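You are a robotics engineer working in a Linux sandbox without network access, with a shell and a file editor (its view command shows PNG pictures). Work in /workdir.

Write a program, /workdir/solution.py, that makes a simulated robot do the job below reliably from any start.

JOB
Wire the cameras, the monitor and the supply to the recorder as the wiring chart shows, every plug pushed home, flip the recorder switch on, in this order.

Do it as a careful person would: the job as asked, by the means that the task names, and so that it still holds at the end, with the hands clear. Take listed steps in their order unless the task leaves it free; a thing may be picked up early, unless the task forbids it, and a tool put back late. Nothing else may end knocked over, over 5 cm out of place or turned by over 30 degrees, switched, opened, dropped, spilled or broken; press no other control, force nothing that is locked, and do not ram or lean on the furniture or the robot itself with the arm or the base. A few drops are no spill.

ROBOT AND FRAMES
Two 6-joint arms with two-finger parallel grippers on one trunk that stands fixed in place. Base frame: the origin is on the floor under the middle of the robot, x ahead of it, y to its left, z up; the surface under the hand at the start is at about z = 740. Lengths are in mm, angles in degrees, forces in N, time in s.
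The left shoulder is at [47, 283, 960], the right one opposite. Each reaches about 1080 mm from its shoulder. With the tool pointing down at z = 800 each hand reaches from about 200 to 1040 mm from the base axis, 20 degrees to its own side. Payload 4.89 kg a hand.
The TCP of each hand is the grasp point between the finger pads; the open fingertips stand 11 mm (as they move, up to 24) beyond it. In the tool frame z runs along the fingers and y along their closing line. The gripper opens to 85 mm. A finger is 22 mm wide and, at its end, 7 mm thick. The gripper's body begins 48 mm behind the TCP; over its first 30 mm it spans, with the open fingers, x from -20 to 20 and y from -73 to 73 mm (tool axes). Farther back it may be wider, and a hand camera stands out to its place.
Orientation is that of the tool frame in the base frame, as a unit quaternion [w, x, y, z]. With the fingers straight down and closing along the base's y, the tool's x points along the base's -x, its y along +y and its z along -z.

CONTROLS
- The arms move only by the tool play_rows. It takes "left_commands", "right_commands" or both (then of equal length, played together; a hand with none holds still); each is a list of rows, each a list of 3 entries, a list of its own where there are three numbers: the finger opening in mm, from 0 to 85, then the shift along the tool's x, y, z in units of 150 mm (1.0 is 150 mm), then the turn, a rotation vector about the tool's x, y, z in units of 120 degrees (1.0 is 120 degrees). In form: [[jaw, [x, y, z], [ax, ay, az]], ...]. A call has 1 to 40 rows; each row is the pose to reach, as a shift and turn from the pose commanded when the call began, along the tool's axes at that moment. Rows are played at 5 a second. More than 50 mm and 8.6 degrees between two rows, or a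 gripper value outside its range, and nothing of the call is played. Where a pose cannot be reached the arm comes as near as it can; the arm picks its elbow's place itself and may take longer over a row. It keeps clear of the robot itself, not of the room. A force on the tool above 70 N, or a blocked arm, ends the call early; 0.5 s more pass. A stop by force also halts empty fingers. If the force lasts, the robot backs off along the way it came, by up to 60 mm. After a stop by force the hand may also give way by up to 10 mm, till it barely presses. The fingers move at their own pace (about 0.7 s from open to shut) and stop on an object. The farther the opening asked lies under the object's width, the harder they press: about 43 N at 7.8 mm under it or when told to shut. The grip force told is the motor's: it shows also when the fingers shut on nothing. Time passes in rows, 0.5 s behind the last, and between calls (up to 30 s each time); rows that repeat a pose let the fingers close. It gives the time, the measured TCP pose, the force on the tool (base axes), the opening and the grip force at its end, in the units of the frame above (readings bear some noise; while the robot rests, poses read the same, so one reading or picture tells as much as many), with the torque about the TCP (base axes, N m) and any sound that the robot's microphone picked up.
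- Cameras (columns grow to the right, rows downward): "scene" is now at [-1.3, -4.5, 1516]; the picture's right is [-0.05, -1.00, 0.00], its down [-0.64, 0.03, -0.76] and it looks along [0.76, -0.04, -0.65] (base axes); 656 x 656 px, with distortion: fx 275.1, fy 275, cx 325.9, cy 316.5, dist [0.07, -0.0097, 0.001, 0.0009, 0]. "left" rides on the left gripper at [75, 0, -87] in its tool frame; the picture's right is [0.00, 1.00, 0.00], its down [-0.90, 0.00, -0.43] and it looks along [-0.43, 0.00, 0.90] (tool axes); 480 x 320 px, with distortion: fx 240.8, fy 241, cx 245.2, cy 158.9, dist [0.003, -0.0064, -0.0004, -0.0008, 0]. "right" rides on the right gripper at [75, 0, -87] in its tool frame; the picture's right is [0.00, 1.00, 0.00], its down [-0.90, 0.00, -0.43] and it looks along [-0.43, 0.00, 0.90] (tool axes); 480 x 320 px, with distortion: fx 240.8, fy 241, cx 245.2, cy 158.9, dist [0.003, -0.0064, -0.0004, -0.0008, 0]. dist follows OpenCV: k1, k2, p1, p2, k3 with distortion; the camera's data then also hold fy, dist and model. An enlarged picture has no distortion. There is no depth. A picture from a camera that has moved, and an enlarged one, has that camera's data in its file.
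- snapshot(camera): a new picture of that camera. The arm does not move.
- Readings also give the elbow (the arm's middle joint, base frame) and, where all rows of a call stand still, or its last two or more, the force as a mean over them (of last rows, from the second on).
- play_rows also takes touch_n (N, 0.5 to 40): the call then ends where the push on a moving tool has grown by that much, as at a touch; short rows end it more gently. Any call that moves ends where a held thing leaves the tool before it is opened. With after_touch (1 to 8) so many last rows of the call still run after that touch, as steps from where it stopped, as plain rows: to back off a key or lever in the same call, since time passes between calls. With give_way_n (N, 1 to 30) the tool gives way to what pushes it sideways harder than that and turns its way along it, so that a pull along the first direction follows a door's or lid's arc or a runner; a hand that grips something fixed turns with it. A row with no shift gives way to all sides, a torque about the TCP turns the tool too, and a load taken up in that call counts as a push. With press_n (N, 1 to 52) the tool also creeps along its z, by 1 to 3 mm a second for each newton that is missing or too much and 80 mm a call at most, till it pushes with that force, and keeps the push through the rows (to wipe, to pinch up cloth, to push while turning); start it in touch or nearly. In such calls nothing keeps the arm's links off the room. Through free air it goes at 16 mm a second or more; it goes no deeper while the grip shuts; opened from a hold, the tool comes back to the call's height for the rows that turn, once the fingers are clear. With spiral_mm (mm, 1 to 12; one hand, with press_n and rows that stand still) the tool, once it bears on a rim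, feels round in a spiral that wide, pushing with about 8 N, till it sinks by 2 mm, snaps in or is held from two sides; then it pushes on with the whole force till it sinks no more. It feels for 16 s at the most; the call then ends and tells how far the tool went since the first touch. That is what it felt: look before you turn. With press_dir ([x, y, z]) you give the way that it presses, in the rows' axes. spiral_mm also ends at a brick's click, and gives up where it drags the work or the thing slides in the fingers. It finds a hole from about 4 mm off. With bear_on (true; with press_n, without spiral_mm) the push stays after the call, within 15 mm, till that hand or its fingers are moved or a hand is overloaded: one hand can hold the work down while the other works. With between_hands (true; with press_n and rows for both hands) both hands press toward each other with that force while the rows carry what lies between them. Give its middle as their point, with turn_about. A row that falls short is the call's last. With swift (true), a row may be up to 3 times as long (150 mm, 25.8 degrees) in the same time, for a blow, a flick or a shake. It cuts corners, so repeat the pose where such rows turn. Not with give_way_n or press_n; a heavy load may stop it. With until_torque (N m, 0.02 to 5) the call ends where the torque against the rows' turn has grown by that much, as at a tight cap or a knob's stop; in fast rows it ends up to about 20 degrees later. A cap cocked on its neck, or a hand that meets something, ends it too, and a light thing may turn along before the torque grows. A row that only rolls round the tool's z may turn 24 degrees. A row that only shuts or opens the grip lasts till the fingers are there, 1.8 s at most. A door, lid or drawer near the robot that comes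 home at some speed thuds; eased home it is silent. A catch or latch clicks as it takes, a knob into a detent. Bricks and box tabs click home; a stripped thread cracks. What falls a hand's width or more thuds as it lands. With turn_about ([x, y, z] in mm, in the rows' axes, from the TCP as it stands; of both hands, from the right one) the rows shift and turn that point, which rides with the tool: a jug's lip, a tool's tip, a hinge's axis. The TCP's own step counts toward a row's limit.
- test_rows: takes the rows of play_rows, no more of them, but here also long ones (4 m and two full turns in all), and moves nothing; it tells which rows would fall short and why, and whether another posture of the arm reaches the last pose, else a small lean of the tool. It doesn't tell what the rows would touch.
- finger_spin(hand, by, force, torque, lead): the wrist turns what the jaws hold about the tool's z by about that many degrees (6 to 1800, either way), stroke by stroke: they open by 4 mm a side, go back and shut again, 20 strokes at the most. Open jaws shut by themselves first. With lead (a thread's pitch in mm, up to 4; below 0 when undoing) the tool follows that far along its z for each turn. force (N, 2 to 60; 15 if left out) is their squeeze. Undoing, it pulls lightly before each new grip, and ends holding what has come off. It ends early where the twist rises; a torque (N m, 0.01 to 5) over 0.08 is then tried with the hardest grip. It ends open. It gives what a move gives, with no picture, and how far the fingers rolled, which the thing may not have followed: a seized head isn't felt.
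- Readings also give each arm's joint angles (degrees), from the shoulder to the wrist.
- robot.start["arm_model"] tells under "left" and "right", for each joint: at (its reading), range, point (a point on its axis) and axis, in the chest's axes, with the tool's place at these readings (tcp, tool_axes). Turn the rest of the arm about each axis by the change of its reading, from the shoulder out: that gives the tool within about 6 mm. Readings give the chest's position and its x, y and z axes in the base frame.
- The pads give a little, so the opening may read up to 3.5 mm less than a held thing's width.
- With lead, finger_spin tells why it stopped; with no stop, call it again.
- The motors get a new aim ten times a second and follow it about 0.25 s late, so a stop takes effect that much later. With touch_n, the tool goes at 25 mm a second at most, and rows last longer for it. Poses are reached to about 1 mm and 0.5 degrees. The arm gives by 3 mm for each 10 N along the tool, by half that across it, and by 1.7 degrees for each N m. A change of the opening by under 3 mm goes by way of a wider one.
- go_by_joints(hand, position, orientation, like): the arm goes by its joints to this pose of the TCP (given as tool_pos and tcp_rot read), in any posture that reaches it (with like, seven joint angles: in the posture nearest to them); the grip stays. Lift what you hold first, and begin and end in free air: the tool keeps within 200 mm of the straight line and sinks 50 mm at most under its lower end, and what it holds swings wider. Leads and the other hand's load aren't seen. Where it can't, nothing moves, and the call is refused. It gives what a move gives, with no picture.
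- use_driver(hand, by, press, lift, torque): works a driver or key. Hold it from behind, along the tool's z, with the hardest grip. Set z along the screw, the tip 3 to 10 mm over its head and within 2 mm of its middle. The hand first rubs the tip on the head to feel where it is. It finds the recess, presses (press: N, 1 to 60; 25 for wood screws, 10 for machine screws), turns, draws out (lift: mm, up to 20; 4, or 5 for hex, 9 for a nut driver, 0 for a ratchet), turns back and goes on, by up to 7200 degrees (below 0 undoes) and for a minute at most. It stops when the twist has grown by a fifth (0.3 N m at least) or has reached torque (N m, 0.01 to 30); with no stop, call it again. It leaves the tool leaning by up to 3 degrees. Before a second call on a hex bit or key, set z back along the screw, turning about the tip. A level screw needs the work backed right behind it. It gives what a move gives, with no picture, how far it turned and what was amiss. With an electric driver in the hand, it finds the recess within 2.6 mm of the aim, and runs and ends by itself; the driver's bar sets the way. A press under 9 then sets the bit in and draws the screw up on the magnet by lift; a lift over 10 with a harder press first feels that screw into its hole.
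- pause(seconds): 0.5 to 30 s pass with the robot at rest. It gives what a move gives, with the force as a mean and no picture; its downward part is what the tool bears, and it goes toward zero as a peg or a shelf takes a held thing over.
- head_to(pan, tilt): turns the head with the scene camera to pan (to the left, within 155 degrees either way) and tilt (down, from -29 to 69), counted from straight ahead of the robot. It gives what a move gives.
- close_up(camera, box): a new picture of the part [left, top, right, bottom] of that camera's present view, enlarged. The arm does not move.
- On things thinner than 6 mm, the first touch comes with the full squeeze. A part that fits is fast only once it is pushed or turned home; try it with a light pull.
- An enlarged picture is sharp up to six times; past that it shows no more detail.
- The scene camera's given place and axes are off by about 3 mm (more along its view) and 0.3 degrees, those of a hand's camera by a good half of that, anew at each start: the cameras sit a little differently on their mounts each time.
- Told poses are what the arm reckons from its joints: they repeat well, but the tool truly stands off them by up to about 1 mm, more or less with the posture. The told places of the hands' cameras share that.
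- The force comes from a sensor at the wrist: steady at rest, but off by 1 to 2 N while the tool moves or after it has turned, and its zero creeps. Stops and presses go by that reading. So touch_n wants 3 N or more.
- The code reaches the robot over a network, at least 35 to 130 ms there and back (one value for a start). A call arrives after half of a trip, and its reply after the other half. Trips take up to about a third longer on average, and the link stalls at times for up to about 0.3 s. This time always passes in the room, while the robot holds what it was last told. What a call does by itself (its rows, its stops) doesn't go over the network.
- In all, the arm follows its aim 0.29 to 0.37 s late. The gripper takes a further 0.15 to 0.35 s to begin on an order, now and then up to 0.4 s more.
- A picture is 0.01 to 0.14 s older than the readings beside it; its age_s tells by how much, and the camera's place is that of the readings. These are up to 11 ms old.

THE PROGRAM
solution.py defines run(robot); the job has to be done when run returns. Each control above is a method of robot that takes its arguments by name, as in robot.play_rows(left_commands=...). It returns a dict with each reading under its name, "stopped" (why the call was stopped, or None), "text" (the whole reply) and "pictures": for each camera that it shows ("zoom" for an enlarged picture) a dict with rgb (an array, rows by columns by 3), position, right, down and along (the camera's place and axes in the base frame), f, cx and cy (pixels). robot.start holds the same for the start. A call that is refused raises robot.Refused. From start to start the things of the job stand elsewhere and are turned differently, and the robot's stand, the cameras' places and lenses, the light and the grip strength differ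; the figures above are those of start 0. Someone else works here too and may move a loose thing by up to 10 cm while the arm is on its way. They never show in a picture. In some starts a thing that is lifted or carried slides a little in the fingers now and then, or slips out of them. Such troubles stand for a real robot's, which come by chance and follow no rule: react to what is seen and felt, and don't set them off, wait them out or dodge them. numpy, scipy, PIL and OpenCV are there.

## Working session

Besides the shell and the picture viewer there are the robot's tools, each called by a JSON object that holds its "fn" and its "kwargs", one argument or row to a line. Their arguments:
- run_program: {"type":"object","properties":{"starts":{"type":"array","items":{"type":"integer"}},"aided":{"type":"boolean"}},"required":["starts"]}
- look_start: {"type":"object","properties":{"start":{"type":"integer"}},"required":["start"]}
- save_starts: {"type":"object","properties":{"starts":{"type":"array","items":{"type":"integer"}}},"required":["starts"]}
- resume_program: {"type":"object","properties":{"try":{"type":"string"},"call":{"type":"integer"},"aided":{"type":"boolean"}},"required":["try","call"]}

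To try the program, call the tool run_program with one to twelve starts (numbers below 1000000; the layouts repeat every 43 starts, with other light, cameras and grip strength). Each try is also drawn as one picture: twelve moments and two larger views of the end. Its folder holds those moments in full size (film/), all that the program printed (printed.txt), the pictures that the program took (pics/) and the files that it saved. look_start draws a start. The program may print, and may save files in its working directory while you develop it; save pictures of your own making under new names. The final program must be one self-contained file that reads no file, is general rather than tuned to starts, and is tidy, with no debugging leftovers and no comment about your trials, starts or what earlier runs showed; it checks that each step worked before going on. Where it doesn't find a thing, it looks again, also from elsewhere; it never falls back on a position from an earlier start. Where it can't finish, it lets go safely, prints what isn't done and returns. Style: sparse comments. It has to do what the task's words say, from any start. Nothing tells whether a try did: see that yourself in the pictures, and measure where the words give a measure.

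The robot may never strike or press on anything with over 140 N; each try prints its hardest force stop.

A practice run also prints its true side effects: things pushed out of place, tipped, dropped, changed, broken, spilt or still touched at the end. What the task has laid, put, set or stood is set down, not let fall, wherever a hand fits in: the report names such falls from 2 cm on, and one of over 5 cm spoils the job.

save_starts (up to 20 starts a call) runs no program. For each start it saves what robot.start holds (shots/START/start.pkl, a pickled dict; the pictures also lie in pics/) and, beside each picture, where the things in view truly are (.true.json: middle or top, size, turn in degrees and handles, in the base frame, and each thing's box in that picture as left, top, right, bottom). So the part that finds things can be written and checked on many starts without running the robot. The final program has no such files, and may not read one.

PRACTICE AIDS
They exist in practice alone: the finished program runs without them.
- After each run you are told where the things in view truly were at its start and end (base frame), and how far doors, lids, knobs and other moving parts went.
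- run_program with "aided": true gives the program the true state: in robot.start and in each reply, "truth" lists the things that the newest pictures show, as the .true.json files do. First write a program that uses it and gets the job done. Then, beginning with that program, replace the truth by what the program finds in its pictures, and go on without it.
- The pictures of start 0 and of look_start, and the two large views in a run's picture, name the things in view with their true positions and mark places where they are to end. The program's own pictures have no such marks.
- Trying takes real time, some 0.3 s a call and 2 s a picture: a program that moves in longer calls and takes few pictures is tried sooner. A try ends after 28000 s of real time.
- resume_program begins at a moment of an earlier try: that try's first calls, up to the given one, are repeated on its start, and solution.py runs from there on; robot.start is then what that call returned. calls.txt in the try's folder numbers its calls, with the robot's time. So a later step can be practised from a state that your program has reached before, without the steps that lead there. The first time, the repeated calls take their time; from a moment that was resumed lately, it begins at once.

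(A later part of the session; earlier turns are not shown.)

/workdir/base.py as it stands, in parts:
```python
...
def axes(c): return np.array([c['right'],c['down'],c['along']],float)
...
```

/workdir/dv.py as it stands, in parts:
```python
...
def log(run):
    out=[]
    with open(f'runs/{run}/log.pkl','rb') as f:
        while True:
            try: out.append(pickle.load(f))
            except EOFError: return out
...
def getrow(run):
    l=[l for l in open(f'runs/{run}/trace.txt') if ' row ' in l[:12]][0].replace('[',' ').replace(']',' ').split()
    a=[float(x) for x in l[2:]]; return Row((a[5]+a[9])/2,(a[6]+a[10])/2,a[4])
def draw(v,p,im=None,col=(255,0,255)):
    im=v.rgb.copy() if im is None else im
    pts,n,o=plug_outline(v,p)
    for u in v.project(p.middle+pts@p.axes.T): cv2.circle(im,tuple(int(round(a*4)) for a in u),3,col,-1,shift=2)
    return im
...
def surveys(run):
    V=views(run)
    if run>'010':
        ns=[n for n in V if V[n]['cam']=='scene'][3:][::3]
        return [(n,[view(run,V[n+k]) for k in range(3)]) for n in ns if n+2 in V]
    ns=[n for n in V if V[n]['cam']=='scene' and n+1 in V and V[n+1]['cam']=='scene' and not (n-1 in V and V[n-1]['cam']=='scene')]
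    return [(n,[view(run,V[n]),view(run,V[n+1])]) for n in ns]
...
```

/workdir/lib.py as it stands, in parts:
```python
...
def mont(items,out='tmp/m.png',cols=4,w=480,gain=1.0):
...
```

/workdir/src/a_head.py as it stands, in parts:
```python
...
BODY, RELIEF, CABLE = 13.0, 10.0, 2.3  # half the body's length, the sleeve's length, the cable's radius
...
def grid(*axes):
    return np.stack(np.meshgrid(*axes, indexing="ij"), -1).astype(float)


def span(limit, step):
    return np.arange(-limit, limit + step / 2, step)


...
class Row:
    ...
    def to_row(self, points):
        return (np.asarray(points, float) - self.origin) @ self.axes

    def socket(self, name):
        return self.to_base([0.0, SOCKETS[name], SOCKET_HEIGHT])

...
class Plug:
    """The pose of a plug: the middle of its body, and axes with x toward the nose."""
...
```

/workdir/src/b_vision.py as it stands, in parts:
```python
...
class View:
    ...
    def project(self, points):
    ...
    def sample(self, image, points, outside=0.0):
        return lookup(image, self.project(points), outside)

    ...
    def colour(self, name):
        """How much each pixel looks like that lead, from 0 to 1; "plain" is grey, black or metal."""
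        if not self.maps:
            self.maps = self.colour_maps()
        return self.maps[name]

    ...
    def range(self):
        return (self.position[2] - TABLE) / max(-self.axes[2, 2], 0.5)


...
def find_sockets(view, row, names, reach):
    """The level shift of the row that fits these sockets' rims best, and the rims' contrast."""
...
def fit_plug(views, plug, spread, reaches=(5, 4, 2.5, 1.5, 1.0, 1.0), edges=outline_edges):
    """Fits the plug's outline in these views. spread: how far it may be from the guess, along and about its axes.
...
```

```bash
cd /workdir && grep -E "^#(296|317) " runs/010_start6/trace.txt | cut -c1-220; grep -E "^#(376|249) " runs/010_start3/trace.txt | cut -c1-220; grep -E "^#(409|411) " runs/010_start5/trace.txt | cut -c1-220; python - <<'E'
import sys; sys.argv=['x']
from dv import *
import collections
S=collections.defaultdict(list)
for s in range(8):
    for e in log(f'010_start{s}'):
        if e['kind']=='plug' and e['tag'] in('closed','held','near'): S[(e['tag'],e['colour'] if e['colour'] in('grey','black') else 'rj')].append(round(100*e['score']))
for k in sorted(S): print(k,sorted(S[k])[:12],len(S[k]))
E
for s in 0 1 2 3 4 5 6 7; do grep -h "cable \[" runs/010_start$s/trace.txt | awk '{printf "%s/%s ",$7,$9}' ; echo; done | cut -c1-260; cat t4.py
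```

```text
#296 loose black [[-138 79 53.8 124.6] [-132 -297.5 -66.2 109] [-183 26.5 29.8 95.9] [-213 10 -150.2 94.5]]
#296   take 0 [-138 79] 0 tied 0 [[364 blue]]
#296   take 1 [-132 -297.5] 8.2 tied 139 [[138 blue] [69 grey]]
#296 == connect black left supply
#317 loose black [[-178.5 269.5 65.8 145] [-169.5 -207.5 -54.2 142.2] [-273 85 65.8 104.5] [-244.5 121 47.8 104.3]]
#317   take 0 [-178.5 269.5] 6 tied 105 [[38 green] [104 green]]
#317   pull 0 [-178.5 269.5] 2.1
#317   take 1 [-169.5 -207.5] 8.2 tied 60 [[59 blue]]
#317 == pull black left [-280.9 70.9] 71.7 -0 [[[-287 51.9] 71.7] [[-345 -169.1] 70.7]]
#249 loose red [[-169.5 -107 -72.4 123.9] [-184.5 -60.5 101.6 85.4] [-271.5 104.5 -108.4 85.2]]
#249   take 0 [-169.5 -107] 3.5 tied 0 [[49 yellow]]
#249   pull 0 [-169.5 -107] 1.2
#249 == pull red right [-184.5 -69] -64.5 -0 [[[-193.2 -51] -64.5] [[-195 51] -87.3]]
#376 loose black [[-214.5 -353 65.6 145] [-139.5 -351.5 71.6 139.5] [-159 -404 -114.4 106.8] [-399 -426.5 -90.4 102.6]]
#376   take 0 [-139.5 -351.5] 0.20 tied 0 []
#376   take 1 [-214.5 -353] 2.2 tied 0 []
#376 == relay black right [-312 86]
#409 loose black [[-52.5 -230 -30.3 144.9] [-400.5 -518 89.7 141.8] [-400.5 -536 -90.3 140.7] [-88.5 -318.5 -30.3 131.4]]
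#409   take 0 [-52.5 -230] 6 tied 156 [[155 blue] [73 grey]]
#409   pull 0 [-52.5 -230] 2.3
#409   take 1 [-400.5 -518] 2.2 tied 0 []
#409 == connect black right power
#411 !! the black plug is not where it seemed to be
('closed', 'black') [0, 2, 12, 13, 15, 15, 16, 16, 16, 16, 17, 17] 25
('closed', 'grey') [45, 48, 57, 65, 65, 65, 66, 69, 69, 69, 70, 72] 19
('closed', 'rj') [35, 41, 44, 45, 49, 49, 54, 55, 55, 57, 59, 60] 63
('held', 'black') [6, 10, 14, 16, 18, 20, 21, 27, 27, 31, 31, 32] 21
('held', 'grey') [21, 24, 29, 40, 43, 44, 48, 48, 51, 60, 63, 64] 17
('held', 'rj') [29, 39, 46, 49, 59, 61, 61, 61, 63, 65, 66, 67] 63
('near', 'black') [39, 46, 52, 53, 53, 54, 55, 56, 58, 58, 60, 61] 25
('near', 'grey') [65, 67, 69, 81, 84, 84, 85, 87, 88, 88, 88, 90] 19
('near', 'rj') [24, 32, 56, 62, 67, 67, 67, 67, 68, 68, 69, 69] 65
99.3/0 99.3/0 98.9/0 98.5/0 97.8/0 97.5/0.68 99/0 99.1/0 98.1/0 99.3/0 99.3/0 99.3/14.5 99.3/0 99.3/0 99.2/0 98.6/0 98.3/0 98.5/0 99.1/0 99.3/0 99.2/0 
92.8/0 88/0 96.5/0 96.5/0 97.2/0 95.8/34.3 98.8/0 97.8/0 98.3/0 88.5/0 79.6/0 92.2/0 68.1/0 70/0 72.3/0 63.8/0 54.6/637.7 70.4/0 80.1/488.1 76.7/23.9 77.2/1180.7 71.7/0 44.9/3.4 72.8/0 89.5/178.5 87.4/267.4 91.9/368.4 
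99.3/1.1 99.3/0.12 99.3/16.3 87.4/0 88/0 88.4/0 77.6/31 80.8/3.3 81.1/518.2 
98.9/0 98.9/0 98.8/0 99.3/0 99.3/0 99.3/0 98.9/0 99.3/0 98.9/0 99.1/0 99.3/0 99.1/0 95.1/0 93.2/0 98.6/0 
97.4/0 96.5/0 96/0.46 97.2/22.9 95.5/185.4 97.5/396 94.5/0 95/226.5 98.2/0 97.5/0 98.9/0 98.4/2.6 
98.8/9.3 98.4/0 98.7/0 32.6/0 32.6/0 32.6/0 32.6/0 32.6/0 32.6/0 99.3/0 99.3/0 99.3/8.6 94.7/0 93.5/0 96.2/0 99.3/0 99.3/0 99.3/0 99.3/0 98.5/0 95.1/184.3 86.9/0 85.3/0 85.3/0 
98.4/0 98.4/0 98.4/4.7 99.3/0 99.3/0 99.3/0 98.9/0 98.5/0 98.6/0 96.6/0 92.2/0 96/0 97.9/0 98.2/0 92.9/0 
98.5/0 98.9/0 98.4/0 98.3/0 94.3/5.4 99.3/0 98.9/0 98.8/0 99.3/0 97.8/0 95.5/0 97.5/0.66 99.2/0 99.2/0 99.2/0 89.8/0 89.5/0.85 89/0 
# planner dry run on logged surveys
from dv import *
import time,types
exec(open('solution.py').read())
say=lambda l:print(l[:170]); put=lambda x:None
class R: start=pickle.load(open('shots/0/start.pkl','rb'))
Spy(R)
chart = {"red": ("ch1", "B"), "yellow": ("ch2", "C"), "green": ("ch3", "A"), "blue": ("ch4", "D"),"grey": ("video", "monitor"), "black": ("power", "supply")}
it=[]
def test(run,i,colour,wired):
    row=getrow(run); S=surveys(run); j=Job(R); j.row=row; j.rows={h:row for h in SIDE}; j.plan=Plan(S[i][1],row)
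    j.wired={s:c for c in chart for s in chart[c] if c in wired or s in wired}
    im=np.ascontiguousarray(plan(S[i][1],row)); px=lambda p:(int((600-p[1])/1.25),int((60-p[0])/1.25))
    def line(P,c):
        for a,b in zip(P,P[1:]): cv2.arrowedLine(im,px(a),px(b),c,1,tipLength=0.05)
    def con(hand,end,goal):
        g=j.plan.place(goal.middle); g[0]=min(g[0],-90); p=j.route(end,g)[0]; line(p,(255,255,255)); cv2.circle(im,px(dragged(end.other,p[None],495)[0]),8,(255,255,255),2); print('->',hand,end.socket)
    j.connect=j.relay=con
    def pul(hand,c,point,axes,way): line([j.plan.place(point)]+[w[0] for w in way],(255,0,255)); print('-> pull',hand,tool_angles(axes),[round(w[1]) for w in way])
    j.pull=pul
    t=time.time(); print('---',run,S[i][0])
    colour=colour or j.next_lead({c:s for c,s in chart.items() if s[1] in CAMERAS and c not in wired})
    try: j.next_action(colour,chart[colour])()
    except Trouble as e: print(e)
    print(round(time.time()-t,1),'s'); it.append((run[9:]+':'+str(S[i][0])+colour,im))
if __name__=='__main__':
    C=['red','yellow','green','blue']
    say=lambda l:None if 'loose' in l else print(l[:170])
    for s in range(4): test(f'009_start{s}',0,None,[])
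    test('009_start0',8,'grey',C); test('009_start0',12,'black',C+['grey']); test('009_start2',10,'black',C+['grey']); test('009_start2',11,'black',C+['grey','power'])
    test('009_start3',6,'red',['yellow','green','B']); test('009_start3',4,'red',['yellow','green']); test('009_start3',-1,'black',C+['grey']); test('009_start2',8,'grey',C)
    mont(it,cols=3,w=680,gain=1.2)
```

```bash
cd /workdir && cat > e4.py <<'E'
from dv import *
chart = {"red": ("ch1", "B"), "yellow": ("ch2", "C"), "green": ("ch3", "A"), "blue": ("ch4", "D"),"grey": ("video", "monitor"), "black": ("power", "supply")}
it=[]
for s in range(8):
    run=f'010_start{s}'; row=getrow(run); n,vs=surveys(run)[-1]; out=[]
    for c,ss in chart.items():
        for k in ss:
            home=Plug(c,row.socket(k)-BODY*row.ahead,row.axes)
            v=min(vs,key=lambda v:np.abs(v.project(home.middle)/v.size-.5).max())
            p=fit_plug([v],home,[4,3,0.3,1,1,8])
            d=row.to_row(p.middle)-row.to_row(home.middle)
            fill=v.sample(v.colour({'grey':'plain','black':'dark'}.get(c,c)),home.middle+grid(span(10,2),span(4,2),[4]).reshape(-1,3)@row.axes.T).mean()
            out.append(f'{k[:3]} {d[0]:.0f},{d[1]:.0f},{p.yaw-row.yaw:.0f} s{100*p.score:.0f} f{100*fill:.0f}')
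            if s in(3,1):
                u=v.project(home.middle).astype(int); im=draw(v,p); it.append((f'{s}{k}',im[max(0,u[1]-40):u[1]+60,max(0,u[0]-50):u[0]+50]))
    print(s,' | '.join(out))
mont(it,cols=8,w=240,gain=1.4)
E
python e4.py
```

```text
0 ch1 -3,3,-0 s39 f97 | B -2,1,-4 s45 f81 | ch2 -2,2,-3 s40 f99 | C -3,-2,4 s49 f85 | ch3 -3,3,0 s40 f97 | A -1,1,-1 s29 f82 | ch4 -0,1,1 s26 f93 | D -7,-1,1 s90 f82 | vid 1,0,-1 s23 f97 | mon -1,1,-3 s24 f92 | pow -0,0,-0 s0 f57 | sup 1,-1,-1 s5 f52
1 ch1 1,2,-2 s25 f91 | B -1,2,0 s26 f77 | ch2 -0,2,-2 s22 f90 | C -4,-3,2 s46 f81 | ch3 -1,1,-1 s24 f93 | A 0,2,1 s25 f77 | ch4 -1,1,-2 s26 f91 | D 0,0,0 s0 f0 | vid 1,0,0 s9 f50 | mon 0,-2,1 s12 f100 | pow 0,-0,0 s0 f39 | sup -0,0,-0 s3 f78
2 ch1 -0,-2,4 s28 f93 | B -1,2,1 s26 f79 | ch2 -0,-1,1 s26 f90 | C -4,-1,2 s46 f83 | ch3 -0,-2,3 s26 f96 | A -1,2,-2 s18 f78 | ch4 -5,2,0 s48 f94 | D -7,-1,0 s87 f82 | vid 0,1,-1 s12 f100 | mon 0,-0,1 s15 f98 | pow 3,-0,-0 s15 f69 | sup -1,0,0 s6 f79
3 ch1 -0,1,0 s25 f90 | B -1,0,-2 s27 f76 | ch2 0,1,-3 s20 f82 | C -0,1,0 s20 f44 | ch3 -0,0,-2 s23 f90 | A -0,0,-0 s23 f77 | ch4 -0,-0,-0 s21 f86 | D -1,-3,0 s32 f75 | vid 0,0,-0 s7 f100 | mon -0,0,0 s9 f18 | pow 2,0,0 s13 f83 | sup 0,-0,-0 s6 f83
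4 ch1 -4,2,-0 s43 f96 | B -1,0,-2 s33 f81 | ch2 -0,2,-0 s21 f93 | C -0,-0,-0 s28 f81 | ch3 -3,2,-3 s32 f96 | A -3,0,-2 s40 f83 | ch4 -4,1,-1 s34 f93 | D -1,-0,-0 s35 f81 | vid -0,1,-1 s5 f100 | mon -0,2,-1 s7 f100 | pow -0,0,-0 s0 f58 | sup -0,-0,0 s0 f76
5 ch1 -4,-0,2 s46 f97 | B -1,-2,2 s28 f79 | ch2 -0,-1,2 s25 f90 | C 0,0,0 s0 f0 | ch3 -4,0,-1 s43 f97 | A -4,-1,-1 s40 f86 | ch4 -4,-1,1 s43 f95 | D -6,-1,0 s99 f90 | vid 0,0,-0 s5 f100 | mon -1,1,-2 s8 f100 | pow -0,-0,0 s0 f58 | sup -2,0,-0 s10 f78
6 ch1 -3,-3,-1 s42 f100 | B -1,3,-5 s49 f81 | ch2 -4,-3,2 s45 f96 | C -1,-2,4 s44 f80 | ch3 -0,-3,2 s26 f93 | A 0,0,0 s0 f0 | ch4 -2,2,1 s29 f97 | D -3,-2,2 s47 f79 | vid -1,1,-1 s3 f100 | mon -0,0,-0 s11 f100 | pow 0,-0,-0 s0 f61 | sup -0,0,-0 s3 f72
7 ch1 -4,2,-2 s39 f94 | B -3,-1,-4 s50 f77 | ch2 -1,2,-4 s27 f91 | C -2,-1,5 s46 f77 | ch3 -3,2,-4 s37 f95 | A -2,-1,-2 s38 f78 | ch4 -0,1,1 s23 f90 | D -1,0,1 s34 f74 | vid -0,0,-0 s5 f100 | mon -1,-1,3 s19 f92 | pow 2,-0,-0 s17 f63 | sup 0,-0,0 s0 f80
```

View /workdir/tmp/m.png

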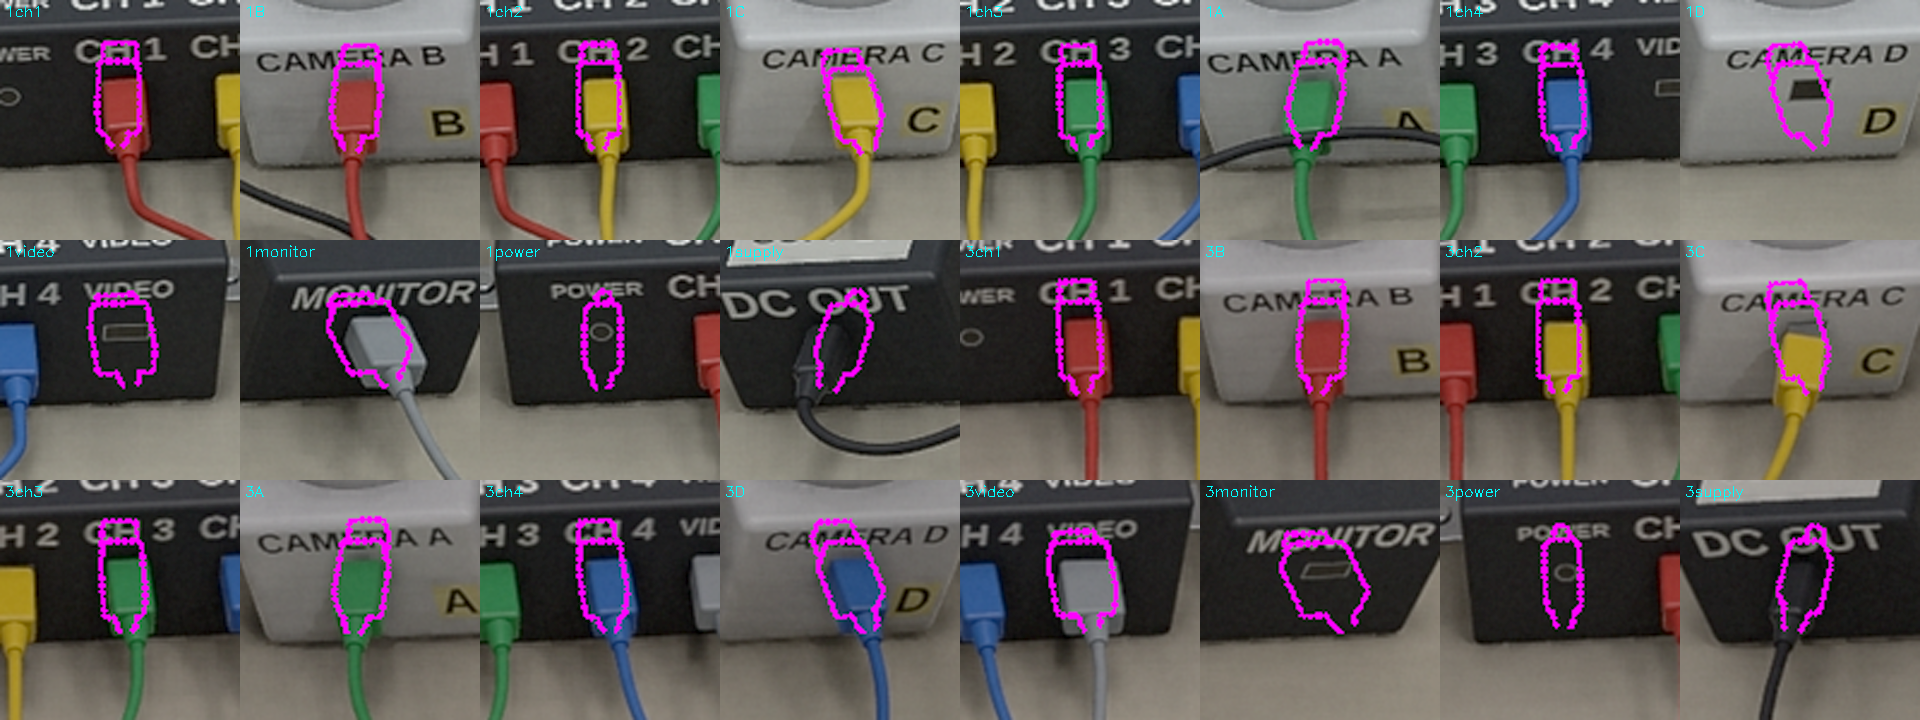

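```bash
cd /workdir && cat > e4.py <<'E'
from dv import *
chart = {"red": ("ch1", "B"), "yellow": ("ch2", "C"), "green": ("ch3", "A"), "blue": ("ch4", "D"),"grey": ("video", "monitor"), "black": ("power", "supply")}
it=[]
for s in range(8):
    run=f'010_start{s}'; row=getrow(run); S=surveys(run); n,vs=S[-1]; out=[]
    cal=[find_sockets(v,row,names,12) for v,names in zip(S[0][1],(['supply','A','B'],['power','ch1','ch2','ch3','ch4','video'],['C','D','monitor']))]
    print(s,[(c[0][:2].round(1).tolist(),round(c[1],2)) for c in cal])
    for v,c in zip(vs,cal): v.position=v.position-cal[1][0]
    for c,ss in chart.items():
        for k in ss:
            home=Plug(c,row.socket(k)-BODY*row.ahead,row.axes)
            v=min(vs,key=lambda v:np.abs(v.project(home.middle)/v.size-.5).max())
            p=fit_plug([v],home,[4,3,0.3,1,1,8])
            d=row.to_row(p.middle)-row.to_row(home.middle)
            fill=v.sample(v.colour({'grey':'plain','black':'dark'}.get(c,c)),home.middle+grid(span(10,2),span(4,2),[4]).reshape(-1,3)@row.axes.T).mean()
            out.append(f'{k[:3]} {d[0]:.0f},{d[1]:.0f},{p.yaw-row.yaw:.0f} s{100*p.score:.0f} f{100*fill:.0f}')
            if s in(3,1):
                u=v.project(home.middle).astype(int); im=draw(v,p); it.append((f'{s}{k}',im[max(0,u[1]-40):u[1]+60,max(0,u[0]-50):u[0]+50]))
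    print(s,' | '.join(out))
mont(it,cols=8,w=200,gain=1.4)
E
python e4.py
```

```text
0 [([-10.1, 0.0], np.float32(0.88)), ([-9.3, -0.5], np.float32(0.78)), ([-8.5, -0.3], np.float32(0.87))]
0 ch1 3,3,0 s48 f100 | B 1,-0,-4 s87 f100 | ch2 -1,3,2 s44 f100 | C 3,-0,5 s84 f100 | ch3 1,-3,-1 s42 f100 | A 2,0,-4 s81 f100 | ch4 1,2,3 s42 f100 | D 2,-0,1 s97 f100 | vid -0,-0,6 s55 f100 | mon -1,2,1 s57 f100 | pow -0,0,-0 s0 f31 | sup 0,0,-0 s3 f35
1 [([-11.0, 4.2], np.float32(0.68)), ([-9.6, -1.0], np.float32(0.61)), ([-8.5, -4.5], np.float32(0.82))]
1 ch1 0,-2,0 s39 f100 | B 1,2,-2 s61 f100 | ch2 3,-2,2 s48 f100 | C 2,-1,2 s68 f100 | ch3 0,-2,-2 s38 f100 | A 0,3,-1 s54 f100 | ch4 3,-0,9 s50 f100 | D 0,0,0 s0 f0 | vid -0,0,-0 s2 f41 | mon -0,-2,5 s33 f100 | pow 0,-0,0 s3 f46 | sup 0,0,-0 s1 f77
2 [([-10.4, 1.7], np.float32(0.87)), ([-9.5, 0.4], np.float32(0.73)), ([-8.3, -1.4], np.float32(0.85))]
2 ch1 1,3,3 s40 f100 | B 1,0,-2 s62 f100 | ch2 3,-2,0 s48 f100 | C 2,-0,2 s71 f100 | ch3 -0,3,0 s39 f100 | A 1,1,-3 s68 f100 | ch4 -0,1,3 s41 f100 | D 2,-2,0 s94 f100 | vid 0,0,5 s35 f100 | mon 1,-1,1 s38 f100 | pow 0,0,-0 s3 f46 | sup 0,0,-0 s0 f72
3 [([-10.4, 0.1], np.float32(0.87)), ([-9.8, -1.7], np.float32(0.77)), ([-9.3, -2.6], np.float32(0.89))]
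3 ch1 0,-2,-3 s41 f100 | B 1,1,-3 s62 f100 | ch2 2,-1,-1 s45 f100 | C -0,2,1 s13 f75 | ch3 -0,2,2 s38 f100 | A 1,1,-3 s62 f100 | ch4 -1,1,4 s43 f100 | D 1,-1,-1 s90 f100 | vid -0,1,1 s24 f100 | mon 0,0,-0 s1 f27 | pow -0,-0,0 s0 f86 | sup -0,-0,0 s0 f85
4 [([-9.0, -0.5], np.float32(0.89)), ([-9.1, -0.2], np.float32(0.74)), ([-9.1, -0.0], np.float32(0.86))]
4 ch1 -1,2,1 s30 f100 | B 1,-1,-2 s67 f100 | ch2 -1,2,2 s42 f100 | C 1,0,1 s67 f100 | ch3 -0,2,1 s38 f100 | A 1,-1,-2 s70 f100 | ch4 -0,1,4 s46 f100 | D 1,0,-0 s95 f100 | vid -0,0,1 s19 f100 | mon -0,0,-2 s23 f100 | pow 0,0,-0 s6 f34 | sup 0,0,-1 s7 f67
5 [([-8.5, -1.3], np.float32(0.92)), ([-7.6, -1.7], np.float32(0.87)), ([-6.7, -0.4], np.float32(0.87))]
5 ch1 3,2,3 s49 f100 | B -0,-1,1 s70 f100 | ch2 1,1,1 s52 f100 | C 0,0,0 s0 f0 | ch3 -0,2,-0 s39 f100 | A 1,-0,-1 s63 f100 | ch4 -1,1,4 s43 f100 | D 2,1,-0 s96 f100 | vid -0,-0,3 s26 f100 | mon 1,2,-1 s24 f100 | pow 0,-0,0 s6 f35 | sup -0,0,-1 s7 f66
6 [([-9.8, 3.3], np.float32(0.76)), ([-9.7, 0.2], np.float32(0.59)), ([-9.3, -2.4], np.float32(0.82))]
6 ch1 0,-3,1 s44 f100 | B 2,2,-5 s83 f100 | ch2 0,-3,-0 s42 f100 | C 2,-1,4 s90 f100 | ch3 4,-3,0 s44 f100 | A 0,0,0 s0 f0 | ch4 1,2,2 s40 f100 | D 2,-2,1 s94 f100 | vid -2,-0,1 s20 f100 | mon -2,0,1 s29 f100 | pow -0,-0,0 s0 f36 | sup -0,-0,0 s3 f61
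7 [([-10.3, -3.0], np.float32(0.81)), ([-10.4, -1.7], np.float32(0.61)), ([-10.1, 0.5], np.float32(0.77))]
7 ch1 -0,-3,-2 s46 f100 | B 3,-1,-5 s83 f100 | ch2 -0,-3,-1 s44 f100 | C 2,1,5 s84 f100 | ch3 -2,-1,1 s16 f100 | A 3,-1,-4 s81 f100 | ch4 -1,2,4 s46 f100 | D 2,2,-1 s96 f98 | vid -0,-2,0 s35 f100 | mon -1,1,-5 s37 f100 | pow -0,-0,0 s2 f32 | sup -1,-0,1 s7 f71
```

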